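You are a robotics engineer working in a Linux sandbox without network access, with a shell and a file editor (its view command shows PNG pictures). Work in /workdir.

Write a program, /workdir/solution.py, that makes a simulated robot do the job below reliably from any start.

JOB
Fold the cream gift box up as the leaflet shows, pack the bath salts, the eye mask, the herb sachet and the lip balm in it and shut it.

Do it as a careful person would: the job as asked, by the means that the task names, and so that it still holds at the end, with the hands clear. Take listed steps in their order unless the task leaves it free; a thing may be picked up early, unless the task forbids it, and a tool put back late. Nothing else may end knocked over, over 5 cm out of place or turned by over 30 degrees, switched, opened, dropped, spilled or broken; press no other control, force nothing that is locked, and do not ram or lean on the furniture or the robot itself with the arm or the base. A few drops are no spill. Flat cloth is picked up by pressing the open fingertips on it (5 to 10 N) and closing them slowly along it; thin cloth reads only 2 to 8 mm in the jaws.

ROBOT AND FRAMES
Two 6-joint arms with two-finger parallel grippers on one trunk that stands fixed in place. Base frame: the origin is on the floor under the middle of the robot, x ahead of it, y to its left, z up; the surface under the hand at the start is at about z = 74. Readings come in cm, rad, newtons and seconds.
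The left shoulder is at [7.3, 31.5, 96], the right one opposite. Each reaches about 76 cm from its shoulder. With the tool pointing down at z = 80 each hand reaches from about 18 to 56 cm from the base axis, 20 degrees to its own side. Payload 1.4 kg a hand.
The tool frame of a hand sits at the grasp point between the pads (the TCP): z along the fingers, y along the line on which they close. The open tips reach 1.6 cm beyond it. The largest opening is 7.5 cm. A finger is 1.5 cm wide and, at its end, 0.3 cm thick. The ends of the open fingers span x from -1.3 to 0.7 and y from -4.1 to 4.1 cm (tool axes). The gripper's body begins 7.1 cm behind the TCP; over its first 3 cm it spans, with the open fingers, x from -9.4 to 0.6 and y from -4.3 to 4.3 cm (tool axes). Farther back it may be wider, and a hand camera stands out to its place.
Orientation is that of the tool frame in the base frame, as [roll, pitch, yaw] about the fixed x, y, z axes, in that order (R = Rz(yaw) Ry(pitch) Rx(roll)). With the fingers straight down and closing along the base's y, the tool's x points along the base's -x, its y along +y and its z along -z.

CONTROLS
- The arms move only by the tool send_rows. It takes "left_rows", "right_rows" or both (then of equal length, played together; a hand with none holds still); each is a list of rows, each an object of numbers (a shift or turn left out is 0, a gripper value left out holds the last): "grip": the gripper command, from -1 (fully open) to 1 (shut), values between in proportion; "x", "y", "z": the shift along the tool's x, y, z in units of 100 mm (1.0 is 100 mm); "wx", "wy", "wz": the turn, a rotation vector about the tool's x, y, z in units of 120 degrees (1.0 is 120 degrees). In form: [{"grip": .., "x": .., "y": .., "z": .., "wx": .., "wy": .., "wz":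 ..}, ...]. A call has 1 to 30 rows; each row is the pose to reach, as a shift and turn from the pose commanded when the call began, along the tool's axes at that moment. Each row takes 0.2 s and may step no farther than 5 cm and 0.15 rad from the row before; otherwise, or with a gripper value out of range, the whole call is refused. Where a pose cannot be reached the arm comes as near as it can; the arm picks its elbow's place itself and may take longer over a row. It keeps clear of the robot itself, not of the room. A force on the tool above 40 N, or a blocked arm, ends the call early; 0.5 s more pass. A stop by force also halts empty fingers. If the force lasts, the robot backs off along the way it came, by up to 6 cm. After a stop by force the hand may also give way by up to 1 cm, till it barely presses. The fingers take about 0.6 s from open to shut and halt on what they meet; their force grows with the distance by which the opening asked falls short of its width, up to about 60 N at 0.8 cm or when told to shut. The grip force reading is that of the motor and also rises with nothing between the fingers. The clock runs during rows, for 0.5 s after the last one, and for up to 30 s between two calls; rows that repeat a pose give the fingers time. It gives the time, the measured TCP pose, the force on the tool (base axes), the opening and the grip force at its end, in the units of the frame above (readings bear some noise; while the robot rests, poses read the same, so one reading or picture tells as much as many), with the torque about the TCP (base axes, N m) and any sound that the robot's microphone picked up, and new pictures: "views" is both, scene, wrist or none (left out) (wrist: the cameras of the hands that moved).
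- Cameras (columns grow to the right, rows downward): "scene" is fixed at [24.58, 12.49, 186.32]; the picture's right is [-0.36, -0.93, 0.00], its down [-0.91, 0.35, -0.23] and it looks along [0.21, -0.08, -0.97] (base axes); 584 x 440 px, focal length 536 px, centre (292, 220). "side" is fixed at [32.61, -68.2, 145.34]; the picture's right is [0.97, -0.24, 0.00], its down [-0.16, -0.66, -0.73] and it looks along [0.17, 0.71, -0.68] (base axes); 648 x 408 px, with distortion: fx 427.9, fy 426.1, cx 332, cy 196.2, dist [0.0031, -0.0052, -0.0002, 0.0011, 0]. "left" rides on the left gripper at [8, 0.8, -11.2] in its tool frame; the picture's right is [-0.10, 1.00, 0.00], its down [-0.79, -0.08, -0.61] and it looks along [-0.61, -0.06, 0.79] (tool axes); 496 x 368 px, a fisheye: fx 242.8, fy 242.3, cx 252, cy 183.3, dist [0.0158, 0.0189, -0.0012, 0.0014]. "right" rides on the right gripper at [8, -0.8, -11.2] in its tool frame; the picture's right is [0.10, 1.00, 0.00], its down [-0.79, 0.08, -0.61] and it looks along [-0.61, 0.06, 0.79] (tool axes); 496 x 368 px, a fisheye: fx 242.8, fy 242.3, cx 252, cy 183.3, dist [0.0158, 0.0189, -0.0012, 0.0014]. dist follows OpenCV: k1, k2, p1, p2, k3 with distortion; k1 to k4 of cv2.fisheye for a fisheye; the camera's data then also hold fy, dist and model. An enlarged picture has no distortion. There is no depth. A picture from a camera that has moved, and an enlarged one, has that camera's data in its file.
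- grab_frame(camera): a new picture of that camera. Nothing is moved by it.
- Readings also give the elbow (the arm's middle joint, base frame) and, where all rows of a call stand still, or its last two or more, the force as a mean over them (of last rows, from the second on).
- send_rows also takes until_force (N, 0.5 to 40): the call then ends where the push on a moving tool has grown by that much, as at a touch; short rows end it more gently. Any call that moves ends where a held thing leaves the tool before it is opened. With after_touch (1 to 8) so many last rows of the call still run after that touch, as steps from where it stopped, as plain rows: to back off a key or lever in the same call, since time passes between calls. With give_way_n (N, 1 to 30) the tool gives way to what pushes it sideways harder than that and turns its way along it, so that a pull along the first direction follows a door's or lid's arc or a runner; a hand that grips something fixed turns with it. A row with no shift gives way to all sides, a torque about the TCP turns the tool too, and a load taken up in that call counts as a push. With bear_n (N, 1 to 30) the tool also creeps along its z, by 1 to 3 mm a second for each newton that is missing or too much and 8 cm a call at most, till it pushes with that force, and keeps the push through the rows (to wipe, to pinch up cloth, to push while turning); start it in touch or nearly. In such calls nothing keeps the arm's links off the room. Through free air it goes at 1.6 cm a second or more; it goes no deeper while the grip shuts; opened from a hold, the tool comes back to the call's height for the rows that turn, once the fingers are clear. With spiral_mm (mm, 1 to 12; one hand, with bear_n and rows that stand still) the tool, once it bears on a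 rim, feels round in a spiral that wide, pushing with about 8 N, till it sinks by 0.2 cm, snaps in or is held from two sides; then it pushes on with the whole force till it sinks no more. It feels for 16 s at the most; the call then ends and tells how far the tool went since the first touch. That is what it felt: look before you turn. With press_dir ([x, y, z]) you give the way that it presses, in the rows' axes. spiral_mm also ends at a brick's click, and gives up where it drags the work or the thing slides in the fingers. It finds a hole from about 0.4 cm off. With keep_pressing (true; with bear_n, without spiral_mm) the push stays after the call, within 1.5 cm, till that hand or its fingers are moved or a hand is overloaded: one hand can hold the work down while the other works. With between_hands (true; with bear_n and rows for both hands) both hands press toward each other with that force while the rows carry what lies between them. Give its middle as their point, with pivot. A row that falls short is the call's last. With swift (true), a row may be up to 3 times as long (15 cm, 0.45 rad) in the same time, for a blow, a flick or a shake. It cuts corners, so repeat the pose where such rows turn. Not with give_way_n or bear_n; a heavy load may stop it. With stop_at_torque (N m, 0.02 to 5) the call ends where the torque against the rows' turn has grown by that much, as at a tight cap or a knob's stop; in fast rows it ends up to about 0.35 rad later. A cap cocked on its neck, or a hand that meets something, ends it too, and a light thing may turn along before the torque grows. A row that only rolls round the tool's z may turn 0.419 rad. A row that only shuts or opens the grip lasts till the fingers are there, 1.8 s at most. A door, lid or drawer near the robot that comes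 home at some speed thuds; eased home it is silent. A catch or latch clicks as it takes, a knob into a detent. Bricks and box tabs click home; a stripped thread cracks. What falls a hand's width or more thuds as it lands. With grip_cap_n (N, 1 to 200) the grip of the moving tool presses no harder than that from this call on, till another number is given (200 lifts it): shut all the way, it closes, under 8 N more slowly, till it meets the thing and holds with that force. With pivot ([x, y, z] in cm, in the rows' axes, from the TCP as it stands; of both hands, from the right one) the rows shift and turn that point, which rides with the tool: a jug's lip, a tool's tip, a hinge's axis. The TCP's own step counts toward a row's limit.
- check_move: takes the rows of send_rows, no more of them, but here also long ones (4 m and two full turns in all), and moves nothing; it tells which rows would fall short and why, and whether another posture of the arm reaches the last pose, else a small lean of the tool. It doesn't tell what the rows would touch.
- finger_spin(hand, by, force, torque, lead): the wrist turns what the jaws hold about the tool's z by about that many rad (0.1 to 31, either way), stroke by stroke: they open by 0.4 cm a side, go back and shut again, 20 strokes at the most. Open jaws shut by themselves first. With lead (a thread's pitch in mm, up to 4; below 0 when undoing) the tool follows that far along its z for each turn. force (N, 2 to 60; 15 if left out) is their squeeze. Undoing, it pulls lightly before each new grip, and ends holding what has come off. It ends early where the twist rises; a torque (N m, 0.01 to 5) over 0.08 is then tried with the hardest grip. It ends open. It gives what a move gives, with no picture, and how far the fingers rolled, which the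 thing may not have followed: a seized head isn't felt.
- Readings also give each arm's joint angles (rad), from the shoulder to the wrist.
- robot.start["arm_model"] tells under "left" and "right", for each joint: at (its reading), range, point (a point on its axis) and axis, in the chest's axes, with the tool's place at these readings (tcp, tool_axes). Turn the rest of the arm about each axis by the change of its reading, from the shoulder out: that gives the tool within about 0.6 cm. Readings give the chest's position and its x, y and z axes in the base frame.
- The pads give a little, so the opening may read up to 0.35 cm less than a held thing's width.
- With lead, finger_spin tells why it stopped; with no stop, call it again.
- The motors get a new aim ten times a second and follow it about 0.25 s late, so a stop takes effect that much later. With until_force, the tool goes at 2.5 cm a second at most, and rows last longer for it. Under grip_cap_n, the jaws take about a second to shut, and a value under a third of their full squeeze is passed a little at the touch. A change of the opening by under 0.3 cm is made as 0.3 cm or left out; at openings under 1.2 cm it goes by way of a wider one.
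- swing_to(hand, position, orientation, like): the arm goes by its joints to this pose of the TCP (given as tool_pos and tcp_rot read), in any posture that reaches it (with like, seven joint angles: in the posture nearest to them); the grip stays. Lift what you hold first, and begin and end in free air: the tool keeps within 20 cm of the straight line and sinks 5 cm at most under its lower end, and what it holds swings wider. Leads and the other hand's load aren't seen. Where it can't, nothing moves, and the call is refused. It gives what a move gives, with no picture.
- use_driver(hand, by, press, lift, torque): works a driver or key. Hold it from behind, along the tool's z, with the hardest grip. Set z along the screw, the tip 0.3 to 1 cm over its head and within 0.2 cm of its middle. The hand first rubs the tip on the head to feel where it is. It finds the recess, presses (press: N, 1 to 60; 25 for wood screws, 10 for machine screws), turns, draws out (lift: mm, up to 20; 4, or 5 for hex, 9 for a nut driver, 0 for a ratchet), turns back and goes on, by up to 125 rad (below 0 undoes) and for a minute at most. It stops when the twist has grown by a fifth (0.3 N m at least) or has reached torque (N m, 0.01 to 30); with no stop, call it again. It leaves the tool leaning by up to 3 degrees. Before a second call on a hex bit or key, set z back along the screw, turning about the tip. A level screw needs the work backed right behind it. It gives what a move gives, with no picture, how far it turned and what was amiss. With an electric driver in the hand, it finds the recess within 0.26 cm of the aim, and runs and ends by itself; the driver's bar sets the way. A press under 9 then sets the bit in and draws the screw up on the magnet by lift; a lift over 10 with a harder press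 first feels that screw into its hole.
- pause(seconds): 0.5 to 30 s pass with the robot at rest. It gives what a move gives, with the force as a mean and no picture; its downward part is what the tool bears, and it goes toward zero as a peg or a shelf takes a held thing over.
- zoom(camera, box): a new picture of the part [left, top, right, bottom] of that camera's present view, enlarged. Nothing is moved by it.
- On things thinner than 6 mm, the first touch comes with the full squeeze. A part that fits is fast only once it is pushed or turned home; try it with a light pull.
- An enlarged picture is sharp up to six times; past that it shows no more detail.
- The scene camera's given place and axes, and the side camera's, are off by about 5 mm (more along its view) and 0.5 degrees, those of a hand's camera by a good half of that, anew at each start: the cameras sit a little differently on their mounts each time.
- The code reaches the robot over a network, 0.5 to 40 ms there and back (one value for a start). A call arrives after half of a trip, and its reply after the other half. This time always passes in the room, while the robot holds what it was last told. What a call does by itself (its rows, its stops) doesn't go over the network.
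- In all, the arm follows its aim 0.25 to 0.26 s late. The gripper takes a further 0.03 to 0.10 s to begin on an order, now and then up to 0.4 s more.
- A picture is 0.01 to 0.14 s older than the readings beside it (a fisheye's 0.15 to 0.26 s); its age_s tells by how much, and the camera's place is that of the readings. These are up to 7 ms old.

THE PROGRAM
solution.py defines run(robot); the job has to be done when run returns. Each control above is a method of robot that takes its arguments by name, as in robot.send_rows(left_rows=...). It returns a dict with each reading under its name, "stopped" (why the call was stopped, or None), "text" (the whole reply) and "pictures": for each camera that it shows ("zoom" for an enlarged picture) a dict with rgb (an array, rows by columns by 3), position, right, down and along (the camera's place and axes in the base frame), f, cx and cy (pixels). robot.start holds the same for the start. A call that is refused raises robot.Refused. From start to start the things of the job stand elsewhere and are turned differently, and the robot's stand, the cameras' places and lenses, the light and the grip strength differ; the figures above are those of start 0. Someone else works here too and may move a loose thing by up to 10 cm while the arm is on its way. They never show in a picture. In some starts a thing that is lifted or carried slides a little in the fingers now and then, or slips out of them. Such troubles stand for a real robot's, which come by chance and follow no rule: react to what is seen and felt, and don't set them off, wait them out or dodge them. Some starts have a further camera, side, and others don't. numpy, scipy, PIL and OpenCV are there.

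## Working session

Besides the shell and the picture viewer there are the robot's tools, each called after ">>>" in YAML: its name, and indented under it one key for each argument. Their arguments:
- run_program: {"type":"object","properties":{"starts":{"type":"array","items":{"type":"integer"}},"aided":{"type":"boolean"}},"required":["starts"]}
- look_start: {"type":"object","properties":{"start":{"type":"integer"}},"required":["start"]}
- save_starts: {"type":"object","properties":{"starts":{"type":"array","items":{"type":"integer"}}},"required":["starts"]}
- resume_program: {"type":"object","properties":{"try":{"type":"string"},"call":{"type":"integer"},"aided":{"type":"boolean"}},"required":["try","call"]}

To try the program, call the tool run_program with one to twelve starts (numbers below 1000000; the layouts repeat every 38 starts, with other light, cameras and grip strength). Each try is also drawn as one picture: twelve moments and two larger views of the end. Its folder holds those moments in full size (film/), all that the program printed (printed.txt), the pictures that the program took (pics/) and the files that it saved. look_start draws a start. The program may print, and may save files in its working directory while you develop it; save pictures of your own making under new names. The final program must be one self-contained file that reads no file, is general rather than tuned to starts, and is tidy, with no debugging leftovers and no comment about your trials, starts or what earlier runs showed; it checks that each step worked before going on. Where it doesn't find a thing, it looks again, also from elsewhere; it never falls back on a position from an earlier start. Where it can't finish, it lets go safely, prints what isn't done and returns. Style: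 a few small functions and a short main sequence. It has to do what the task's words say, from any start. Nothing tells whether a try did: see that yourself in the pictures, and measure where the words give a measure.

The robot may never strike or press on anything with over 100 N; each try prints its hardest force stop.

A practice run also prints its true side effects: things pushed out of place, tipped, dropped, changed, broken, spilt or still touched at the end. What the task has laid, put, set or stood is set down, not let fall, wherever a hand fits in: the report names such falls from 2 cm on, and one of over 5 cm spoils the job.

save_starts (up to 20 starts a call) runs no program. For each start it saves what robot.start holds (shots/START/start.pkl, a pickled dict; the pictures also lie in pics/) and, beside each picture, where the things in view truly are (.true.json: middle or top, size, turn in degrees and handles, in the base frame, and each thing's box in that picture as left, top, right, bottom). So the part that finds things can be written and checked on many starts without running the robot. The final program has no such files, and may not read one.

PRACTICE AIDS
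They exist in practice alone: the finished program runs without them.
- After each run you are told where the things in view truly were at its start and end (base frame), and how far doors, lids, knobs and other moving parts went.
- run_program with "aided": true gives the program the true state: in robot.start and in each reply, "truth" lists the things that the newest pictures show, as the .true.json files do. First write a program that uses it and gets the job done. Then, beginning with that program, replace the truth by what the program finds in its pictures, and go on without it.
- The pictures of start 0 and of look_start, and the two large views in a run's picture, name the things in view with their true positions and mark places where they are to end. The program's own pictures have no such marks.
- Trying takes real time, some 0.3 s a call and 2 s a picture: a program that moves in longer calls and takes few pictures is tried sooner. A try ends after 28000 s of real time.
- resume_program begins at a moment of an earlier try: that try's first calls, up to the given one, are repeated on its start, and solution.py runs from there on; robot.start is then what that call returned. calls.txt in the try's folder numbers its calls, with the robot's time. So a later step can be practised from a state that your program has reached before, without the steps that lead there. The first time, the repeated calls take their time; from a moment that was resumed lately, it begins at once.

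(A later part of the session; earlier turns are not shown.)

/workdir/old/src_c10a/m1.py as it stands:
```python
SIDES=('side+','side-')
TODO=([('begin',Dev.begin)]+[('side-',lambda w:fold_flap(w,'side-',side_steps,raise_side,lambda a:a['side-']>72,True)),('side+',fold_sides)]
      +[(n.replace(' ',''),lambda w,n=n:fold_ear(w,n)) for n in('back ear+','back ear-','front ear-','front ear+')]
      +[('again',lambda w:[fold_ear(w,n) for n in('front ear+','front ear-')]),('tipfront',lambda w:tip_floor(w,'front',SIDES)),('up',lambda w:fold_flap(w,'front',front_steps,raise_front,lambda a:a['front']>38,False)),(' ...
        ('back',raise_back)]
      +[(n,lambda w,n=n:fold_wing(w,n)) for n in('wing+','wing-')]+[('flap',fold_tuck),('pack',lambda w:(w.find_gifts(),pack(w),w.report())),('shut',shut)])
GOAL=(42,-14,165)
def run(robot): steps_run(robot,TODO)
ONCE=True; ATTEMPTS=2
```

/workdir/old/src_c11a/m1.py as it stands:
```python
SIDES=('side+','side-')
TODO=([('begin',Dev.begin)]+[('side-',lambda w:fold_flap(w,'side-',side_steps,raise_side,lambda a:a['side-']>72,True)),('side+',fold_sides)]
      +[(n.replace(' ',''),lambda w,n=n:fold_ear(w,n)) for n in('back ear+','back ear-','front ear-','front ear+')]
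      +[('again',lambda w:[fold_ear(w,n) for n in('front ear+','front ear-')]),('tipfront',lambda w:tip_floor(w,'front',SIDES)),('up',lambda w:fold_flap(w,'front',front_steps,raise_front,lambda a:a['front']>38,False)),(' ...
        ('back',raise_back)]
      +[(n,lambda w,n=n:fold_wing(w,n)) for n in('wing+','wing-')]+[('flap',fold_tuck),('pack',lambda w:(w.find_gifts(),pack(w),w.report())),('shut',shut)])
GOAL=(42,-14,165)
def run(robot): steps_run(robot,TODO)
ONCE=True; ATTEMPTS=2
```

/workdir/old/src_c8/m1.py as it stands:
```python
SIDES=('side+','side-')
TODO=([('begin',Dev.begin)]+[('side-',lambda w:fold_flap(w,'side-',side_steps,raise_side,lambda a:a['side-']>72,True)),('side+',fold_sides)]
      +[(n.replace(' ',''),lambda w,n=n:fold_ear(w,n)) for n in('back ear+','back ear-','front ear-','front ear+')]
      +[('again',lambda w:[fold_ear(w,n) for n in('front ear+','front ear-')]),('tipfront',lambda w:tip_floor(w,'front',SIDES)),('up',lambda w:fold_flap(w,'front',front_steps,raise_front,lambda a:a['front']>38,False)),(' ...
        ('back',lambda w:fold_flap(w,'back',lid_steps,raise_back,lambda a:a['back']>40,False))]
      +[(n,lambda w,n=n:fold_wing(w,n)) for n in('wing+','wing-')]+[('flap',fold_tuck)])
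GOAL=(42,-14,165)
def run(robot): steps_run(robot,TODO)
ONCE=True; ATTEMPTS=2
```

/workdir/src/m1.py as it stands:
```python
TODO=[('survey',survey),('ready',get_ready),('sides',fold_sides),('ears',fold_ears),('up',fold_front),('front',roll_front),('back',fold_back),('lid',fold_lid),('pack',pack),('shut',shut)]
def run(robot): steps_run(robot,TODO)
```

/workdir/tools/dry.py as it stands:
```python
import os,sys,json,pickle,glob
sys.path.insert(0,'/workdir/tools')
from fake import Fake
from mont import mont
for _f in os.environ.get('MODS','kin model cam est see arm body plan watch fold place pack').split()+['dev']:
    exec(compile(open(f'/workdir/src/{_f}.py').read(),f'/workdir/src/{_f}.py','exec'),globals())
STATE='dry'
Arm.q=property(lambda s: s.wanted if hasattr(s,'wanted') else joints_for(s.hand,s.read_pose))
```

>>> run_program:
  starts: [0,2,5,8,9,16,19,32]
  aided: true

```text
start 0: the program ran to its end; ended at 710 s after 386 calls; force stops 0; side effects: none; picture: runs/083_start0/film.png
truly, at the start (base frame, cm): cream gift box middle [47.1, -4.6, 74.1], turned -178.0 degrees; bath salts middle [42.9, 35.1, 76.2], turned -132.0 degrees; cream gift box inside top [47.1, -4.8, 74.3], turned -178.0 degrees; eye mask middle [47.9, 29.4, 76.1], turned -137.0 degrees; herb sachet middle [58.7, 18.6, 76.1], turned -138.0 degrees; lip balm middle [53.6, 24.3, 76.2], turned -131.0 degrees; cream gift box right side middle [36.0, -4.9, 74.1], turned to 0.0 degrees (shut 90.0, open 0.0); cream gift box right back ear middle [36.3, -15.2, 74.1], turned to 0.0 degrees (shut 90.0, open 0.0); cream gift box right front ear middle [35.7, 5.6, 74.1], turned to -0.0 degrees (shut 90.0, open 0.0); cream gift box back wall middle [47.4, -15.0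, 74.1], turned to -0.0 degrees (shut 90.0, open 0.0); cream gift box right lid wing middle [37.6, -25.4, 74.1], turned to 0.0 degrees (shut 90.0, open 0.0); cream gift box front wall middle [46.8, 5.8, 74.1], turned to -0.0 degrees (shut 90.0, open 0.0); cream gift box lid middle [47.6, -24.8, 74.1], turned to 0.0 degrees (shut 90.0, open 0.0); cream gift box wall top middle [46.7, 8.6, 74.1], turned to -0.0 degrees (shut 90.0, open 0.0); cream gift box inner wall middle [46.7, 11.3, 74.1], turned to 0.0 degrees (shut 90.0, open 0.0); cream gift box left side middle [58.2, -4.3, 74.1], turned to 0.0 degrees (shut 90.0, open 0.0)
truly, at the end (base frame, cm): cream gift box middle [48.3, -22.1, 74.2], turned -159.0 degrees; bath salts middle [42.9, 35.1, 76.2], turned -132.0 degrees; cream gift box inside top [48.3, -22.3, 74.3], turned -159.0 degrees; eye mask middle [47.9, 29.4, 76.1], turned -137.0 degrees; herb sachet middle [58.7, 18.6, 76.1], turned -138.0 degrees; lip balm middle [53.6, 24.3, 76.2], turned -131.0 degrees; cream gift box right front ear middle [39.7, -17.2, 77.1], turned to 87.1 degrees (shut 90.0, open 0.0); cream gift box right side middle [39.8, -25.4, 76.6], turned to 79.6 degrees (shut 90.0, open 0.0); cream gift box front wall middle [44.5, -12.4, 74.2], turned to 0.1 degrees (shut 90.0, open 0.0); cream gift box wall top middle [43.5, -9.8, 74.2], turned to 0.0 degrees (shut 90.0, open 0.0); cream gift box inner wall middle [42.5, -7.3, 74.2], turned to 0.3 degrees (shut 90.0, open 0.0); cream gift box left front ear middle [51.2, -12.4, 77.0], turned to 81.5 degrees (shut 90.0, open 0.0); cream gift box right back ear middle [45.1, -31.8, 77.1], turned to 83.7 degrees (shut 90.0, open 0.0); cream gift box left side middle [56.7, -18.8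, 76.6], turned to 80.6 degrees (shut 90.0, open 0.0); cream gift box back wall middle [52.0, -31.8, 74.2], turned to 0.0 degrees (shut 90.0, open 0.0); cream gift box left back ear middle [57.0, -27.1, 77.0], turned to 86.2 degrees (shut 90.0, open 0.0)
truly, parts that move: cream gift box right side turns from 90 (shut) to 0 (open) degrees: 0 at the start, 0 to 136.3 on the way, 79.6 at the end; cream gift box right back ear turns from 90 (shut) to 0 (open) degrees: 0 at the start, -3.6 to 144.4 on the way, 83.7 at the end; cream gift box right front ear turns from 90 (shut) to 0 (open) degrees: -0 at the start, -3.6 to 148.9 on the way, 87.1 at the end; cream gift box back wall turns from 90 (shut) to 0 (open) degrees: -0 at the start, -1.2 to 4.9 on the way, 0 at the end; cream gift box right lid wing turns from 90 (shut) to 0 (open) degrees: 0 at the start, 0 to 0 on the way, 0 at the end; cream gift box front wall turns from 90 (shut) to 0 (open) degrees: -0 at the start, -3.7 to 2 on the way, 0.1 at the end; cream gift box lid turns from 90 (shut) to 0 (open) degrees: 0 at the start, -0.3 to 0.2 on the way, -0 at the end; cream gift box wall top turns from 90 (shut) to 0 (open) degrees: -0 at the start, -0.2 to 1.3 on the way, 0 at the end
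== survey 0 t=0
== ready 33 t=60
== sides 211 t=341
Taking it up again: a move was stopped: row 5 (row 5: the arm would meet the other arm; short by 0.4 cm and 0.07 rad)
== ears 386 t=710

start 2: the program ran to its end; ended at 1222 s after 604 calls; force stops 0; side effects: gift box inner is still touched; picture: runs/083_start2/film.png
truly, at the start (base frame, cm): cream gift box middle [36.0, -15.1, 74.1], turned -164.0 degrees; bath salts middle [57.3, 29.4, 76.2], turned 161.0 degrees; cream gift box inside top [36.0, -15.3, 74.3], turned -164.0 degrees; eye mask middle [54.1, 22.5, 76.1], turned 156.0 degrees; herb sachet middle [48.6, 8.4, 76.1], turned 155.0 degrees; lip balm middle [51.7, 15.3, 76.2], turned 162.0 degrees; cream gift box right front ear middle [22.4, -8.1, 74.1], turned to -0.0 degrees (shut 90.0, open 0.0); cream gift box front wall middle [33.1, -5.1, 74.1], turned to -0.0 degrees (shut 90.0, open 0.0); cream gift box wall top middle [32.3, -2.5, 74.1], turned to -0.0 degrees (shut 90.0, open 0.0); cream gift box inner wall middle [31.6, 0.2, 74.1], turned to 0.0 degrees (shut 90.0, open 0.0); cream gift box right side middle [25.3, -18.2, 74.1], turned to 0.0 degrees (shut 90.0, open 0.0); cream gift box left front ear middle [43.7, -1.9, 74.1], turned to -0.0 degrees (shut 90.0, open 0.0); cream gift box left side middle [46.7, -12.0, 74.1], turned to 0.0 degrees (shut 90.0, open 0.0); cream gift box right back ear middle [28.2, -28.1, 74.1], turned to 0.0 degrees (shut 90.0, open 0.0); cream gift box back wall middle [38.8, -25.1, 74.1], turned to -0.0 degrees (shut 90.0, open 0.0); cream gift box left back ear middle [49.5, -21.9, 74.1], turned to 0.0 degrees (shut 90.0, open 0.0)
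truly, at the end (base frame, cm): cream gift box middle [37.5, -16.9, 74.2], turned -173.0 degrees; bath salts middle [57.3, 29.4, 76.2], turned 161.0 degrees; cream gift box inside top [37.6, -17.1, 74.3], turned -173.0 degrees; eye mask middle [54.1, 22.5, 76.1], turned 156.0 degrees; herb sachet middle [48.6, 8.4, 76.1], turned 155.0 degrees; lip balm middle [51.7, 15.3, 76.2], turned 162.0 degrees; cream gift box inner wall middle [35.5, -1.1, 74.1], turned to 0.6 degrees (shut 90.0, open 0.0); cream gift box right front ear middle [30.4, -9.9, 77.1], turned to 85.0 degrees (shut 90.0, open 0.0); cream gift box wall top middle [35.9, -3.8, 74.2], turned to 0.5 degrees (shut 90.0, open 0.0); cream gift box front wall middle [36.2, -6.6, 74.2], turned to -1.4 degrees (shut 90.0, open 0.0); cream gift box left front ear middle [42.9, -7.9, 77.3], turned to 76.2 degrees (shut 90.0, open 0.0); cream gift box right side middle [28.6, -18.0, 76.6], turned to 80.7 degrees (shut 90.0, open 0.0); cream gift box right back ear middle [32.2, -25.5, 77.0], turned to 84.3 degrees (shut 90.0, open 0.0); cream gift box left side middle [46.6, -15.8, 76.6], turned to 77.4 degrees (shut 90.0, open 0.0); cream gift box back wall middle [38.8, -27.2, 74.2], turned to 0.3 degrees (shut 90.0, open 0.0); cream gift box left back ear middle [45.0, -23.9, 77.1], turned to 84.1 degrees (shut 90.0, open 0.0)
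truly, parts that move: cream gift box right front ear turns from 90 (shut) to 0 (open) degrees: -0 at the start, -6.9 to 146.2 on the way, 85 at the end; cream gift box front wall turns from 90 (shut) to 0 (open) degrees: -0 at the start, -5.7 to 2.2 on the way, -1.4 at the end; cream gift box wall top turns from 90 (shut) to 0 (open) degrees: -0 at the start, -0.3 to 1.5 on the way, 0.5 at the end; cream gift box inner wall turns from 90 (shut) to 0 (open) degrees: 0 at the start, 0 to 2.8 on the way, 0.6 at the end; cream gift box right side turns from 90 (shut) to 0 (open) degrees: 0 at the start, 0 to 137.9 on the way, 80.7 at the end; cream gift box left front ear turns from 90 (shut) to 0 (open) degrees: -0 at the start, -13.4 to 131 on the way, 76.2 at the end; cream gift box left side turns from 90 (shut) to 0 (open) degrees: 0 at the start, 0 to 141 on the way, 77.4 at the end; cream gift box right back ear turns from 90 (shut) to 0 (open) degrees: 0 at the start, -6.9 to 145.6 on the way, 84.3 at the end
== survey 0 t=0
== ready 31 t=56
Taking it up again: the side- doesn't stay up
Taking it up again: the side- doesn't stay up
== sides 467 t=927
Taking it up again: a move was stopped: row 4 (row 4: the arm would meet the other arm; short by 0.3 cm and 0.07 rad)
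== ears 604 t=1222

start 5: the program ran to its end; ended at 521 s after 289 calls; force stops 0; side effects: gift box inner is still touched; picture: runs/083_start5/film.png
truly, at the start (base frame, cm): cream gift box middle [42.6, -17.1, 74.1], turned 142.0 degrees; bath salts middle [56.5, 17.0, 76.2], turned 76.0 degrees; cream gift box inside top [42.5, -17.2, 74.3], turned 142.0 degrees; eye mask middle [49.3, 19.6, 76.1], turned 71.0 degrees; herb sachet middle [34.8, 24.0, 76.1], turned 70.0 degrees; lip balm middle [41.9, 21.4, 76.2], turned 77.0 degrees; cream gift box right side middle [33.9, -10.2, 74.1], turned to 0.0 degrees (shut 90.0, open 0.0); cream gift box right back ear middle [27.5, -18.3, 74.1], turned to 0.0 degrees (shut 90.0, open 0.0); cream gift box right front ear middle [40.5, -1.9, 74.1], turned to -0.0 degrees (shut 90.0, open 0.0); cream gift box right lid wing middle [22.0, -26.9, 74.1], turned to 0.0 degrees (shut 90.0, open 0.0); cream gift box back wall middle [36.2, -25.2, 74.1], turned to -0.0 degrees (shut 90.0, open 0.0); cream gift box front wall middle [49.1, -8.9, 74.1], turned to -0.0 degrees (shut 90.0, open 0.0); cream gift box wall top middle [50.8, -6.7, 74.1], turned to -0.0 degrees (shut 90.0, open 0.0); cream gift box lid middle [30.1, -32.9, 74.1], turned to -0.0 degrees (shut 90.0, open 0.0); cream gift box inner wall middle [52.5, -4.6, 74.1], turned to 0.0 degrees (shut 90.0, open 0.0); cream gift box left side middle [51.4, -24.0, 74.1], turned to -0.0 degrees (shut 90.0, open 0.0)
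truly, at the end (base frame, cm): cream gift box middle [36.4, -11.4, 74.2], turned -170.0 degrees; bath salts middle [56.5, 17.0, 76.2], turned 76.0 degrees; cream gift box inside top [36.5, -11.5, 74.4], turned -170.0 degrees; eye mask middle [49.3, 19.6, 76.1], turned 71.0 degrees; herb sachet middle [34.8, 24.0, 76.1], turned 70.0 degrees; lip balm middle [41.9, 21.4, 76.2], turned 77.0 degrees; cream gift box inner wall middle [33.7, 4.3, 74.1], turned to 0.6 degrees (shut 90.0, open 0.0); cream gift box right front ear middle [29.0, -4.8, 77.2], turned to 85.9 degrees (shut 90.0, open 0.0); cream gift box wall top middle [34.2, 1.6, 74.2], turned to 0.4 degrees (shut 90.0, open 0.0); cream gift box front wall middle [34.7, -1.1, 74.2], turned to -1.3 degrees (shut 90.0, open 0.0); cream gift box left front ear middle [41.1, -2.6, 77.0], turned to 83.5 degrees (shut 90.0, open 0.0); cream gift box right side middle [27.5, -12.9, 76.6], turned to 79.6 degrees (shut 90.0, open 0.0); cream gift box right back ear middle [31.5, -20.2, 77.1], turned to 83.6 degrees (shut 90.0, open 0.0); gift board middle [45.6, 20.3, 74.6], turned 73.0 degrees; cream gift box left side middle [45.3, -9.8, 76.7], turned to 83.2 degrees (shut 90.0, open 0.0); cream gift box back wall middle [38.2, -21.6, 74.2], turned to 0.1 degrees (shut 90.0, open 0.0)
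truly, parts that move: cream gift box right side turns from 90 (shut) to 0 (open) degrees: 0 at the start, 0 to 136 on the way, 79.6 at the end; cream gift box right back ear turns from 90 (shut) to 0 (open) degrees: 0 at the start, -3.1 to 144.2 on the way, 83.6 at the end; cream gift box right front ear turns from 90 (shut) to 0 (open) degrees: -0 at the start, -3.1 to 147.9 on the way, 85.9 at the end; cream gift box right lid wing turns from 90 (shut) to 0 (open) degrees: 0 at the start, 0 to 1.4 on the way, 1.3 at the end; cream gift box back wall turns from 90 (shut) to 0 (open) degrees: -0 at the start, -1.1 to 12.1 on the way, 0.1 at the end; cream gift box front wall turns from 90 (shut) to 0 (open) degrees: -0 at the start, -4.9 to 2.9 on the way, -1.3 at the end; cream gift box wall top turns from 90 (shut) to 0 (open) degrees: -0 at the start, -0.3 to 1.4 on the way, 0.4 at the end; cream gift box lid turns from 90 (shut) to 0 (open) degrees: -0 at the start, -0.2 to 0.8 on the way, 0 at the end
== survey 0 t=0
== ready 31 t=54
== sides 146 t=228
Taking it up again: a move was stopped: row 5 (row 5: the arm would meet the other arm; short by 0.3 cm and 0.07 rad)
Taking it up again: a move was stopped: row 3 (row 3: joint 4 at its end (1 is at the shoulder); short by 1.2 cm and 0.017 rad)
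== ears 288 t=521

start 8: the program ran to its end; ended at 692 s after 305 calls; force stops 0; side effects: gift box inner is still touched; picture: runs/083_start8/film.png
truly, at the start (base frame, cm): cream gift box middle [29.3, -6.5, 74.1], turned 177.0 degrees; bath salts middle [62.2, 38.1, 76.2], turned 126.0 degrees; cream gift box inside top [29.3, -6.6, 74.3], turned 177.0 degrees; eye mask middle [55.5, 34.3, 76.1], turned 121.0 degrees; herb sachet middle [42.7, 26.1, 76.1], turned 120.0 degrees; lip balm middle [49.3, 29.9, 76.2], turned 127.0 degrees; cream gift box front wall middle [29.8, 3.9, 74.1], turned to -0.0 degrees (shut 90.0, open 0.0); cream gift box wall top middle [30.0, 6.7, 74.1], turned to -0.0 degrees (shut 90.0, open 0.0); cream gift box inner wall middle [30.1, 9.4, 74.1], turned to 0.0 degrees (shut 90.0, open 0.0); cream gift box right front ear middle [18.7, 4.6, 74.1], turned to -0.0 degrees (shut 90.0, open 0.0); cream gift box right side middle [18.2, -5.9, 74.1], turned to -0.0 degrees (shut 90.0, open 0.0); cream gift box left front ear middle [40.9, 3.4, 74.1], turned to -0.0 degrees (shut 90.0, open 0.0); cream gift box left side middle [40.4, -7.0, 74.1], turned to -0.0 degrees (shut 90.0, open 0.0); cream gift box back wall middle [28.7, -16.8, 74.1], turned to -0.0 degrees (shut 90.0, open 0.0); cream gift box right back ear middle [17.7, -16.2, 74.1], turned to 0.0 degrees (shut 90.0, open 0.0); cream gift box left back ear middle [39.8, -17.3, 74.1], turned to 0.0 degrees (shut 90.0, open 0.0)
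truly, at the end (base frame, cm): cream gift box middle [40.1, -12.1, 74.2], turned -170.0 degrees; bath salts middle [62.2, 38.1, 76.2], turned 126.0 degrees; cream gift box inside top [40.1, -12.3, 74.3], turned -170.0 degrees; eye mask middle [55.5, 34.3, 76.1], turned 121.0 degrees; herb sachet middle [42.7, 26.1, 76.1], turned 120.0 degrees; lip balm middle [49.3, 29.9, 76.2], turned 127.0 degrees; cream gift box inner wall middle [37.4, 3.5, 74.1], turned to 0.5 degrees (shut 90.0, open 0.0); cream gift box right front ear middle [32.8, -5.6, 77.0], turned to 88.0 degrees (shut 90.0, open 0.0); cream gift box wall top middle [37.8, 0.8, 74.1], turned to 0.4 degrees (shut 90.0, open 0.0); cream gift box front wall middle [38.3, -1.9, 74.2], turned to -1.2 degrees (shut 90.0, open 0.0); cream gift box left front ear middle [44.8, -3.5, 77.1], turned to 87.3 degrees (shut 90.0, open 0.0); cream gift box right side middle [31.2, -13.7, 76.6], turned to 82.5 degrees (shut 90.0, open 0.0); cream gift box right back ear middle [35.2, -20.8, 77.0], turned to 86.6 degrees (shut 90.0, open 0.0); cream gift box left side middle [48.9, -10.6, 76.6], turned to 82.0 degrees (shut 90.0, open 0.0); cream gift box left back ear middle [47.6, -18.7, 77.0], turned to 86.3 degrees (shut 90.0, open 0.0); cream gift box back wall middle [41.8, -22.4, 74.2], turned to 0.1 degrees (shut 90.0, open 0.0)
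truly, parts that move: cream gift box front wall turns from 90 (shut) to 0 (open) degrees: -0 at the start, -6.4 to 2.3 on the way, -1.2 at the end; cream gift box wall top turns from 90 (shut) to 0 (open) degrees: -0 at the start, -0.1 to 1.6 on the way, 0.4 at the end; cream gift box inner wall turns from 90 (shut) to 0 (open) degrees: 0 at the start, 0 to 3.2 on the way, 0.5 at the end; cream gift box right front ear turns from 90 (shut) to 0 (open) degrees: -0 at the start, -12.4 to 151.7 on the way, 88 at the end; cream gift box right side turns from 90 (shut) to 0 (open) degrees: -0 at the start, -0 to 140.5 on the way, 82.5 at the end; cream gift box left front ear turns from 90 (shut) to 0 (open) degrees: -0 at the start, -10.5 to 148.5 on the way, 87.3 at the end; cream gift box left side turns from 90 (shut) to 0 (open) degrees: -0 at the start, -0 to 139.6 on the way, 82 at the end; cream gift box back wall turns from 90 (shut) to 0 (open) degrees: -0 at the start, -1 to 2.5 on the way, 0.1 at the end
== survey 0 t=0
== ready 31 t=60
== sides 162 t=388
Taking it up again: a move was stopped: row 21 (row 21: the arm would meet the other arm; short by 1.4 cm and 0.035 rad)
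== ears 305 t=692

start 9: the program ran to its end; ended at 363 s after 211 calls; force stops 0; side effects: none; picture: runs/083_start9/film.png
truly, at the start (base frame, cm): cream gift box middle [49.5, -14.8, 74.1], turned -143.0 degrees; bath salts middle [50.3, 33.1, 76.2], turned -176.0 degrees; cream gift box inside top [49.6, -15.0, 74.3], turned -143.0 degrees; eye mask middle [50.0, 25.5, 76.1], turned 179.0 degrees; herb sachet middle [50.2, 10.3, 76.1], turned 178.0 degrees; lip balm middle [50.5, 17.9, 76.2], turned -175.0 degrees; gift board middle [50.5, 21.7, 74.6], turned -179.0 degrees; cream gift box right front ear middle [34.3, -13.2, 74.1], turned to -0.0 degrees (shut 90.0, open 0.0); cream gift box inner wall middle [39.9, -2.1, 74.1], turned to 0.0 degrees (shut 90.0, open 0.0); cream gift box wall top middle [41.6, -4.3, 74.1], turned to -0.0 degrees (shut 90.0, open 0.0); cream gift box front wall middle [43.2, -6.6, 74.1], turned to -0.0 degrees (shut 90.0, open 0.0); cream gift box right side middle [40.6, -21.5, 74.1], turned to 0.0 degrees (shut 90.0, open 0.0); cream gift box left front ear middle [52.0, 0.2, 74.1], turned to -0.0 degrees (shut 90.0, open 0.0); cream gift box right back ear middle [46.9, -29.8, 74.1], turned to 0.0 degrees (shut 90.0, open 0.0); cream gift box left side middle [58.4, -8.1, 74.1], turned to 0.0 degrees (shut 90.0, open 0.0); cream gift box back wall middle [55.8, -23.1, 74.1], turned to -0.0 degrees (shut 90.0, open 0.0)
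truly, at the end (base frame, cm): cream gift box middle [39.1, -15.0, 74.2], turned -132.0 degrees; bath salts middle [50.3, 33.1, 76.2], turned -176.0 degrees; cream gift box inside top [39.2, -15.1, 74.3], turned -132.0 degrees; eye mask middle [50.0, 25.5, 76.1], turned 179.0 degrees; herb sachet middle [50.2, 10.3, 76.1], turned 178.0 degrees; lip balm middle [50.5, 17.9, 76.2], turned -175.0 degrees; cream gift box right side middle [33.0, -21.7, 76.6], turned to 80.3 degrees (shut 90.0, open 0.0); cream gift box right back ear middle [40.5, -24.8, 77.0], turned to 88.9 degrees (shut 90.0, open 0.0); cream gift box right lid wing middle [47.6, -36.2, 74.2], turned to 1.4 degrees (shut 90.0, open 0.0); cream gift box right front ear middle [25.2, -14.7, 76.6], turned to -0.6 degrees (shut 90.0, open 0.0); cream gift box back wall middle [46.8, -21.9, 74.2], turned to 0.0 degrees (shut 90.0, open 0.0); cream gift box lid middle [54.1, -28.5, 74.2], turned to -0.0 degrees (shut 90.0, open 0.0); gift board middle [50.5, 21.7, 74.6], turned -179.0 degrees; cream gift box front wall middle [31.4, -8.0, 74.2], turned to 0.3 degrees (shut 90.0, open 0.0); cream gift box lid flap middle [61.1, -34.8, 74.1], turned to 0.0 degrees (shut 90.0, open 0.0); cream gift box wall top middle [29.4, -6.1, 74.2], turned to -0.0 degrees (shut 90.0, open 0.0)
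truly, parts that move: cream gift box right front ear turns from 90 (shut) to 0 (open) degrees: -0 at the start, -7.6 to -0 on the way, -0.6 at the end; cream gift box inner wall turns from 90 (shut) to 0 (open) degrees: 0 at the start, 0 to 0 on the way, -0 at the end; cream gift box wall top turns from 90 (shut) to 0 (open) degrees: -0 at the start, -0 to -0 on the way, -0 at the end; cream gift box front wall turns from 90 (shut) to 0 (open) degrees: -0 at the start, -0 to 0.8 on the way, 0.3 at the end; cream gift box right side turns from 90 (shut) to 0 (open) degrees: 0 at the start, 0 to 138.2 on the way, 80.3 at the end; cream gift box left front ear turns from 90 (shut) to 0 (open) degrees: -0 at the start, -0 to -0 on the way, 0 at the end; cream gift box right back ear turns from 90 (shut) to 0 (open) degrees: 0 at the start, -7.5 to 153.7 on the way, 88.9 at the end; cream gift box left side turns from 90 (shut) to 0 (open) degrees: 0 at the start, 0 to 109.4 on the way, 45.9 at the end
== survey 0 t=0
== ready 31 t=54
== sides 167 t=255
Taking it up again: the box has been moved
Taking it up again: the hands find no room for it
Taking it up again: the hands find no room for it
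TROUBLE the hands find no room for it
== trouble 211 t=363

start 16: the program ran to its end; ended at 1322 s after 637 calls; force stops 0; side effects: gift box lid is still touched; picture: runs/083_start16/film.png
truly, at the start (base frame, cm): cream gift box middle [45.7, -14.6, 74.1], turned 173.0 degrees; bath salts middle [65.8, 10.7, 76.2], turned 49.0 degrees; cream gift box inside top [45.6, -14.8, 74.3], turned 173.0 degrees; eye mask middle [60.7, 16.2, 76.1], turned 44.0 degrees; herb sachet middle [49.8, 26.8, 76.1], turned 43.0 degrees; lip balm middle [54.9, 21.3, 76.2], turned 50.0 degrees; cream gift box right side middle [34.6, -13.4, 74.1], turned to -0.0 degrees (shut 90.0, open 0.0); cream gift box right front ear middle [35.8, -3.0, 74.1], turned to -0.0 degrees (shut 90.0, open 0.0); cream gift box right back ear middle [33.5, -23.6, 74.1], turned to 0.0 degrees (shut 90.0, open 0.0); cream gift box front wall middle [46.8, -4.3, 74.1], turned to -0.0 degrees (shut 90.0, open 0.0); cream gift box wall top middle [47.2, -1.6, 74.1], turned to -0.0 degrees (shut 90.0, open 0.0); cream gift box inner wall middle [47.5, 1.2, 74.1], turned to 0.0 degrees (shut 90.0, open 0.0); cream gift box back wall middle [44.5, -25.0, 74.1], turned to -0.0 degrees (shut 90.0, open 0.0); cream gift box right lid wing middle [33.3, -33.9, 74.1], turned to 0.0 degrees (shut 90.0, open 0.0); cream gift box lid middle [43.4, -34.7, 74.1], turned to 0.0 degrees (shut 90.0, open 0.0); cream gift box left side middle [56.7, -15.9, 74.1], turned to 0.0 degrees (shut 90.0, open 0.0)
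truly, at the end (base frame, cm): cream gift box middle [40.2, -5.1, 74.2], turned -171.0 degrees; bath salts middle [65.8, 10.7, 76.2], turned 49.0 degrees; cream gift box inside top [40.2, -5.3, 74.3], turned -171.0 degrees; eye mask middle [60.7, 16.2, 76.1], turned 44.0 degrees; herb sachet middle [49.8, 26.8, 76.1], turned 43.0 degrees; lip balm middle [54.9, 21.3, 76.2], turned 50.0 degrees; cream gift box lid middle [43.3, -25.1, 74.1], turned to 0.1 degrees (shut 90.0, open 0.0); cream gift box right front ear middle [33.0, 1.5, 77.0], turned to 88.7 degrees (shut 90.0, open 0.0); cream gift box back wall middle [41.8, -15.4, 74.2], turned to -0.1 degrees (shut 90.0, open 0.0); cream gift box right side middle [31.3, -6.5, 76.6], turned to 81.2 degrees (shut 90.0, open 0.0); cream gift box front wall middle [38.6, 5.2, 74.2], turned to 0.0 degrees (shut 90.0, open 0.0); cream gift box right lid wing middle [33.4, -26.9, 74.1], turned to 0.0 degrees (shut 90.0, open 0.0); cream gift box right back ear middle [35.1, -13.7, 77.0], turned to 85.8 degrees (shut 90.0, open 0.0); cream gift box left back ear middle [47.6, -12.1, 76.9], turned to 79.5 degrees (shut 90.0, open 0.0); cream gift box left lid wing middle [53.3, -23.9, 74.2], turned to 0.1 degrees (shut 90.0, open 0.0); cream gift box wall top middle [38.2, 7.9, 74.2], turned to -0.3 degrees (shut 90.0, open 0.0)
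truly, parts that move: cream gift box right side turns from 90 (shut) to 0 (open) degrees: -0 at the start, -0.4 to 138.1 on the way, 81.2 at the end; cream gift box right front ear turns from 90 (shut) to 0 (open) degrees: -0 at the start, -7.5 to 153.3 on the way, 88.7 at the end; cream gift box right back ear turns from 90 (shut) to 0 (open) degrees: 0 at the start, -7.5 to 147.8 on the way, 85.8 at the end; cream gift box front wall turns from 90 (shut) to 0 (open) degrees: -0 at the start, -0.7 to 0.5 on the way, 0 at the end; cream gift box wall top turns from 90 (shut) to 0 (open) degrees: -0 at the start, -0.3 to -0 on the way, -0.3 at the end; cream gift box inner wall turns from 90 (shut) to 0 (open) degrees: 0 at the start, 0 to 0.5 on the way, 0.2 at the end; cream gift box back wall turns from 90 (shut) to 0 (open) degrees: -0 at the start, -0.9 to 1.1 on the way, -0.1 at the end; cream gift box right lid wing turns from 90 (shut) to 0 (open) degrees: 0 at the start, 0 to 0 on the way, 0 at the end
== survey 0 t=0
== ready 33 t=59
Taking it up again: the hands find no room for it
Taking it up again: the side+ doesn't stay up
== sides 543 t=1129
== ears 637 t=1322

start 19: the program ran to its end; ended at 358 s after 204 calls; force stops 0; side effects: none; picture: runs/083_start19/film.png
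truly, at the start (base frame, cm): cream gift box middle [48.1, -12.8, 74.1], turned -166.0 degrees; bath salts middle [47.6, 37.9, 76.2], turned -173.0 degrees; cream gift box inside top [48.1, -13.0, 74.3], turned -166.0 degrees; eye mask middle [47.8, 30.3, 76.1], turned -178.0 degrees; herb sachet middle [48.8, 15.1, 76.1], turned -179.0 degrees; lip balm middle [48.7, 22.7, 76.2], turned -172.0 degrees; cream gift box right front ear middle [34.7, -5.4, 74.1], turned to -0.0 degrees (shut 90.0, open 0.0); cream gift box right side middle [37.3, -15.6, 74.1], turned to 0.0 degrees (shut 90.0, open 0.0); cream gift box wall top middle [44.8, 0.0, 74.1], turned to -0.0 degrees (shut 90.0, open 0.0); cream gift box front wall middle [45.5, -2.7, 74.1], turned to -0.0 degrees (shut 90.0, open 0.0); cream gift box inner wall middle [44.1, 2.6, 74.1], turned to 0.0 degrees (shut 90.0, open 0.0); cream gift box right back ear middle [39.9, -25.6, 74.1], turned to 0.0 degrees (shut 90.0, open 0.0); gift board middle [48.4, 26.5, 74.6], turned -176.0 degrees; cream gift box back wall middle [50.7, -22.8, 74.1], turned to -0.0 degrees (shut 90.0, open 0.0); cream gift box left front ear middle [56.2, 0.1, 74.1], turned to -0.0 degrees (shut 90.0, open 0.0); cream gift box left side middle [58.8, -10.0, 74.1], turned to 0.0 degrees (shut 90.0, open 0.0)
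truly, at the end (base frame, cm): cream gift box middle [34.6, -11.1, 74.2], turned 177.0 degrees; bath salts middle [47.6, 37.9, 76.2], turned -173.0 degrees; cream gift box inside top [34.6, -11.2, 74.3], turned 177.0 degrees; eye mask middle [47.8, 30.3, 76.1], turned -178.0 degrees; herb sachet middle [48.8, 15.1, 76.1], turned -179.0 degrees; lip balm middle [48.7, 22.7, 76.2], turned -172.0 degrees; cream gift box lid flap middle [33.3, -40.6, 74.2], turned to 0.0 degrees (shut 90.0, open 0.0); cream gift box right lid wing middle [23.6, -31.1, 74.2], turned to 0.0 degrees (shut 90.0, open 0.0); cream gift box lid middle [33.7, -31.3, 74.1], turned to 0.2 degrees (shut 90.0, open 0.0); cream gift box left lid wing middle [43.7, -32.0, 74.2], turned to 0.3 degrees (shut 90.0, open 0.0); cream gift box right back ear middle [27.9, -18.5, 77.0], turned to 85.7 degrees (shut 90.0, open 0.0); cream gift box back wall middle [34.1, -21.4, 74.2], turned to -0.3 degrees (shut 90.0, open 0.0); cream gift box left back ear middle [44.4, -21.8, 76.0], turned to 0.0 degrees (shut 90.0, open 0.0); cream gift box right side middle [25.6, -10.7, 76.6], turned to 81.4 degrees (shut 90.0, open 0.0); gift board middle [48.4, 26.5, 74.6], turned -176.0 degrees; cream gift box left side middle [44.8, -11.5, 76.0], turned to 48.9 degrees (shut 90.0, open 0.0)
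truly, parts that move: cream gift box right front ear turns from 90 (shut) to 0 (open) degrees: -0 at the start, -9.8 to -0 on the way, -0.5 at the end; cream gift box right side turns from 90 (shut) to 0 (open) degrees: 0 at the start, 0 to 139.2 on the way, 81.4 at the end; cream gift box wall top turns from 90 (shut) to 0 (open) degrees: -0 at the start, -0.2 to 0.4 on the way, -0.2 at the end; cream gift box front wall turns from 90 (shut) to 0 (open) degrees: -0 at the start, -0.1 to 0.6 on the way, 0.1 at the end; cream gift box inner wall turns from 90 (shut) to 0 (open) degrees: 0 at the start, 0 to 0.4 on the way, 0.2 at the end; cream gift box right back ear turns from 90 (shut) to 0 (open) degrees: 0 at the start, -9.7 to 147.5 on the way, 85.7 at the end; cream gift box back wall turns from 90 (shut) to 0 (open) degrees: -0 at the start, -1.1 to -0 on the way, -0.3 at the end; cream gift box left front ear turns from 90 (shut) to 0 (open) degrees: -0 at the start, -0 to -0 on the way, -0 at the end
== survey 0 t=0
== ready 31 t=55
== sides 146 t=220
Taking it up again: the right arm can't reach that far
Taking it up again: the hands find no room for it
Taking it up again: the hands find no room for it
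TROUBLE the hands find no room for it
== trouble 204 t=358

start 32: the program ran to its end; ended at 616 s after 322 calls; force stops 0; side effects: gift box inner is still touched; picture: runs/083_start32/film.png
truly, at the start (base frame, cm): cream gift box middle [41.0, -9.7, 74.1], turned -145.0 degrees; bath salts middle [43.7, 38.2, 76.2], turned -146.0 degrees; cream gift box inside top [41.1, -9.9, 74.3], turned -145.0 degrees; eye mask middle [47.3, 31.5, 76.1], turned -151.0 degrees; herb sachet middle [55.2, 18.5, 76.1], turned -152.0 degrees; lip balm middle [51.6, 25.2, 76.2], turned -145.0 degrees; cream gift box right front ear middle [25.9, -7.4, 74.1], turned to -0.0 degrees (shut 90.0, open 0.0); cream gift box wall top middle [33.5, 1.1, 74.1], turned to -0.0 degrees (shut 90.0, open 0.0); cream gift box front wall middle [35.1, -1.2, 74.1], turned to -0.0 degrees (shut 90.0, open 0.0); cream gift box inner wall middle [31.9, 3.3, 74.1], turned to 0.0 degrees (shut 90.0, open 0.0); cream gift box right side middle [31.9, -16.1, 74.1], turned to 0.0 degrees (shut 90.0, open 0.0); gift board middle [49.6, 28.4, 74.6], turned -149.0 degrees; cream gift box left front ear middle [44.1, 5.2, 74.1], turned to -0.0 degrees (shut 90.0, open 0.0); cream gift box right back ear middle [37.8, -24.5, 74.1], turned to 0.0 degrees (shut 90.0, open 0.0); cream gift box left side middle [50.1, -3.4, 74.1], turned to 0.0 degrees (shut 90.0, open 0.0); cream gift box back wall middle [46.9, -18.2, 74.1], turned to -0.0 degrees (shut 90.0, open 0.0)
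truly, at the end (base frame, cm): cream gift box middle [36.7, -14.2, 74.2], turned -178.0 degrees; bath salts middle [43.7, 38.2, 76.2], turned -146.0 degrees; cream gift box inside top [36.7, -14.4, 74.4], turned -178.0 degrees; eye mask middle [47.3, 31.5, 76.1], turned -151.0 degrees; herb sachet middle [55.2, 18.5, 76.1], turned -152.0 degrees; lip balm middle [51.6, 25.2, 76.2], turned -145.0 degrees; cream gift box inner wall middle [36.0, 1.7, 74.1], turned to 0.6 degrees (shut 90.0, open 0.0); cream gift box right front ear middle [30.2, -6.8, 77.1], turned to 87.5 degrees (shut 90.0, open 0.0); cream gift box wall top middle [36.1, -1.0, 74.2], turned to 0.5 degrees (shut 90.0, open 0.0); cream gift box front wall middle [36.2, -3.8, 74.2], turned to -1.3 degrees (shut 90.0, open 0.0); cream gift box left front ear middle [42.5, -5.9, 77.1], turned to 81.6 degrees (shut 90.0, open 0.0); cream gift box right side middle [27.7, -14.6, 76.6], turned to 81.1 degrees (shut 90.0, open 0.0); cream gift box right back ear middle [30.7, -22.3, 77.0], turned to 85.7 degrees (shut 90.0, open 0.0); cream gift box left side middle [45.7, -13.8, 76.6], turned to 80.7 degrees (shut 90.0, open 0.0); cream gift box back wall middle [37.1, -24.6, 74.2], turned to 0.1 degrees (shut 90.0, open 0.0); cream gift box left back ear middle [43.4, -21.8, 77.0], turned to 83.0 degrees (shut 90.0, open 0.0)
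truly, parts that move: cream gift box right front ear turns from 90 (shut) to 0 (open) degrees: -0 at the start, -8.8 to 150.8 on the way, 87.5 at the end; cream gift box wall top turns from 90 (shut) to 0 (open) degrees: -0 at the start, -0.3 to 1.4 on the way, 0.5 at the end; cream gift box front wall turns from 90 (shut) to 0 (open) degrees: -0 at the start, -4.7 to 2.2 on the way, -1.3 at the end; cream gift box inner wall turns from 90 (shut) to 0 (open) degrees: 0 at the start, 0 to 2.5 on the way, 0.6 at the end; cream gift box right side turns from 90 (shut) to 0 (open) degrees: 0 at the start, 0 to 138.8 on the way, 81.1 at the end; cream gift box left front ear turns from 90 (shut) to 0 (open) degrees: -0 at the start, -10.6 to 140.3 on the way, 81.6 at the end; cream gift box right back ear turns from 90 (shut) to 0 (open) degrees: 0 at the start, -8.8 to 148 on the way, 85.7 at the end; cream gift box left side turns from 90 (shut) to 0 (open) degrees: 0 at the start, 0 to 139.6 on the way, 80.7 at the end
== survey 0 t=0
== ready 33 t=62
== sides 146 t=251
Taking it up again: a move was stopped: row 3 (row 3: the arm would meet the other arm; short by 0.4 cm and 0.087 rad)
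Taking it up again: a move was stopped: row 4 (row 4: the arm would meet the other arm; short by 0.4 cm and 0.087 rad)
== ears 319 t=616
```

```bash
cd /workdir; cat /tmp/t6.out; pgrep -f t6.py | wc -l; grep -h '  ==' runs/083_start{5,16}/notes.txt | cut -c1-150; for s in 0 2 5 8 9 16 19 32; do echo "S$s: $(grep '  look' runs/083_start$s/notes.txt | sed -E 's/  look ([0-9]+) expected.*off [^ ]+ [^ ]+ [^ ]+ ?/\1:/' | tr '\n' ' ')"; done
```

```text
START 0 [ 48.  -4. 182.] edge 30 /sides /sides /back /lid /lid END 464 939 126
START 1 [ 47.  -2. 158.] edge 25 /sides /ears /up /back /lid /lid END 494 1001 189
START 2 [ 36. -14. 196.] edge 24 /back /lid /lid END 450 895 132
START 3 [ 48. -34. 163.] edge 29 /sides /sides TROUBLE front the left arm can't reach that far [ 40.   -24.   190.01] END 262 533 117
START 4 [ 52.  -7. 156.] edge 33 /sides /ears /up /back /lid /lid END 473 951 177
START 5 [ 43. -17. 142.] edge 24 /ears /up /back /lid /lid END 468 949 196
START 6 [ 39. -19. 164.] edge 23 /up /back /lid /lid /shut END 471 952 271
START 7 [ 51. -15. 176.] edge 29 /sides /sides /back /lid /lid END 474 953 215
START 8 [ 29.  -7. 177.] edge 14 /sides /sides /ears /up TROUBLE front the left arm can't reach that far [ 40.    -8.   175.01] END 292 602 390
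START 9 [ 48. -15. 217.] edge 26 /sides /ears /back /lid /lid END 473 941 173
START 10 [ 43. -19. 185.] edge 14 /sides /sides /back /lid /lid END 467 934 147
START 11 [ 33. -11. 165.] edge 18 /sides /back /lid /lid END 465 942 127
START 12 [ 46. -19. 169.] edge 29 /sides /sides /up /back /lid /lid /shut END 469 934 177
START 13 [ 44.  -9. 183.] edge 30 /sides /sides /back /lid /lid END 484 974 95
START 14 [ 37. -18. 184.] edge 20 /sides /sides /sides /back /lid /lid /shut END 503 1024 173
START 15 [ 41.  -6. 175.] edge 14 /ears /up /back /lid /lid END 480 967 147
START 16 [ 46. -15. 173.] edge 34 /sides /ears /up TROUBLE front the left arm can't reach that far [ 40.    -8.   175.01] END 264 537 64
START 17 [ 38. -19. 201.] edge 24 /sides /back /lid /lid END 465 944 113
START 18 [ 46. -21. 196.] edge 34 /sides TROUBLE sides the hands find no room for it [ 40.   -12.   195.97] END 43 92 55
START 19 [ 47. -13. 194.] edge 28 /sides /back /lid /lid END 450 893 87
START 20 [ 41.  -8. 158.] edge 27 /ears /up /back /lid /lid END 475 955 160
START 21 [ 42. -27. 171.] edge 27 /sides /sides /back /lid /shut END 474 981 143
START 22 [ 43.  -2. 170.] edge 28 /sides /sides /back /lid /lid END 469 958 126
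START 23 [ 53. -24. 165.] edge 34 /sides /ears /up TROUBLE front the left arm can't reach that far [ 40.    -8.   175.01] END 264 534 81
START 24 [ 53. -24. 148.] edge 38 /sides /sides /ears /up /front /back /lid /lid TROUBLE pack the herb sachet is out of reach [ 44.   -14.   165.01] END 432 884 96
START 25 [ 39. -16. 156.] edge 19 /ears /up /back /lid /lid END 470 943 127
START 26 [ 51. -19. 146.] edge 34 /sides /ears /up TROUBLE front the left arm can't reach that far [ 40.   -12.   190.01] END 262 531 52
START 27 [ 36. -18. 172.] edge 20 /sides /sides /sides /up /back /lid /shut END 492 1009 151
START 28 [ 47.  -4. 174.] edge 29 /sides /sides /back /lid /lid END 471 957 76
START 29 [ 35. -19. 184.] edge 22 /sides /sides /back /lid /lid /shut END 484 984 85
START 30 [ 48.  -8. 164.] edge 25 /sides /sides /back /lid /lid END 467 933 82
START 31 [ 52. -19.  39.] edge 29 /sides TROUBLE sides the hands find no room for it [ 43.   -12.    38.64] END 66 123 11
START 32 [ 42. -10. 215.] edge 24 /ears /up /back /lid /lid END 474 954 98
START 33 [ 46. -24. 184.] edge 29 /sides /sides /back /lid /lid END 474 958 70
START 34 [ 43. -20. 176.] edge 24 /sides /sides /back /lid /lid /shut END 476 951 85
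START 35 [ 41. -23. 145.] edge 24 /sides /back /lid /lid END 460 914 87
START 36 [ 46.  -3. 163.] edge 33 /sides /ears /up TROUBLE front the left arm can't reach that far [ 40.    -8.   175.01] END 263 535 58
START 37 [ 36.  -7. 176.] edge 20 /sides /sides /sides /ears /up /back /lid /lid END 501 1010 152
0
  == real 5 cpu 3 [ 42.89 -16.59 141.8 ] off 0.3 0.5 -0.2  | 
  == real 61 cpu 8 [ 42.41 -16.69 141.79] off -0.2 0.4 -0.2  | 
  == real 323 cpu 28 [ 42.82 -16.67 141.78] off 0.0 0.3 -0.2 bE-=1(-8) | s+=79 bE+=-1 fE+=-1 s-=84 bE-=-8 fE-=-8
  == real 742 cpu 73 [ 36.01 -11.23 189.82] off -0.4 0.2 -0.2  | s+=80 bE+=84 fE+=86 wing+=1 f=-1 inner=1 s-=83 bE-=82 fE-=84
  == real 5 cpu 3 [ 45.97 -14.75 173.38] off 0.3 -0.1 0.4  | 
  == real 70 cpu 10 [ 45.58 -14.33 173.81] off -0.1 0.3 0.8  | 
  == real 1833 cpu 516 [ 39.91 -11.9  189.37] off 0.1 0.8 0.4  | s+=81 fE+=-1 bE+=2 s-=82 bE-=-1 fE-=-1
  == real 2111 cpu 543 [ 40.13  -4.33 189.45] off -0.1 0.8 0.4  | s+=81 fE+=89 bE+=86 s-=82 bE-=80 fE-=83
S0: 45: 98:s-=9(17) 128:s-=11(18) 161:s-=81(80) 175: 211:s+=79(79) 236:s+=79(79) bE+=85(84) 260:s-=81(80) bE-=87(86) 285:s-=82(80) fE-=1(0) 296: 320:s-=82(81) fE-=54(53) 336:s-=81(81) fE-=82(82) 361:s+=80(80) fE+=68(69) 386:s+=80(80) fE+=87(87) 
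S2: 66:s-=17(0) 95:s-=15(0) 134:s-=15(0) 172:s-=14(0) 195:s-=7(0) 215:s-=8(1) 245:f=5(0) s-=5(0) 265:f=6(0) s-=10(0) 303:f=6(0) s-=10(0) 332:f=6(0) s-=11(4) 394:f=4(0) s-=83(83) 401:f=5(0) 423:s+=17(18) 435: 467:s+=81(80) 493:s+=81(80) bE+=86(85) 516:s-=83(82) bE-=85(84) 544:fE-=2(1) s-=85(83) 555: 579:fE-=78(76) s-=79(77) 604:fE+=86(85) s+=81(81) 
S5: 83:s-=85(84) bE-=1(-8) 111:s+=20(19) bE-=-0(-8) 146:s+=79(79) bE-=1(-8) 172:s+=79(78) bE+=85(84) 198:s-=82(81) bE-=82(82) 212: 235:s-=86(84) fE-=10(9) 241: 264:s-=84(83) fE-=84(84) 288:s+=79(80) fE+=85(86) 
S8: 81:s-=81(82) 95: 118:s+=13(15) 130: 162:s+=76(82) 189:s+=79(82) s-=86(82) bE+=88(87) 205:s-=84(81) bE-=85(86) 219: 243:fE-=77(76) s-=82(80) 268:fE-=87(87) s-=84(82) 285: 305:fE+=90(88) s+=82(82) 
S9: 42: 92:s-=46(46) 106:s-=75(74) 134:s+=17(16) 167:s+=83(80) 183:s+=81(80) bE+=90(89) 197:s-=62(46) 205: 208: 211: 
S16: 45: 83: 94: 105: 127:s-=3(3) 157: 168: 179: 190: 195: 206: 217: 252:s-=83(82) 292:s+=-9(81) 313:s+=-4(81) 327:s+=0(81) 345:s+=9(81) 368:s+=3(81) 382:s+=4(81) 393:s+=15(81) 404:s+=9(81) 417:s+=8(81) 429:s+=-17(81) 436:s+=0(81) 455:s+=57(81) 486:s+=53(67) 500:s+=62(67) 529:s+=2(64) 543:s+=82(81) 569:s+=81(81) bE+=86(86) 583:s-=75(73) bE-=81(80) 597: 620:s-=82(82) fE-=87(83) 637:s+=82(81) fE+=89(89) 
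S19: 42: 92:s-=49(48) 106:s-=75(73) 146:s+=82(81) s-=72(49) 172:s+=79(81) bE+=86(86) s-=59(49) 186: 198: 201: 204: 
S32: 84:s-=83(82) 112:s+=20(19) 146:s+=82(81) 170:s+=82(80) bE+=86(86) 184: 208:s-=81(80) bE-=83(83) 222: 249:fE-=8(8) s-=82(82) 274:fE-=16(16) s-=84(82) 295:fE-=83(82) s-=81(81) 319:fE+=87(88) s+=81(81) 
```

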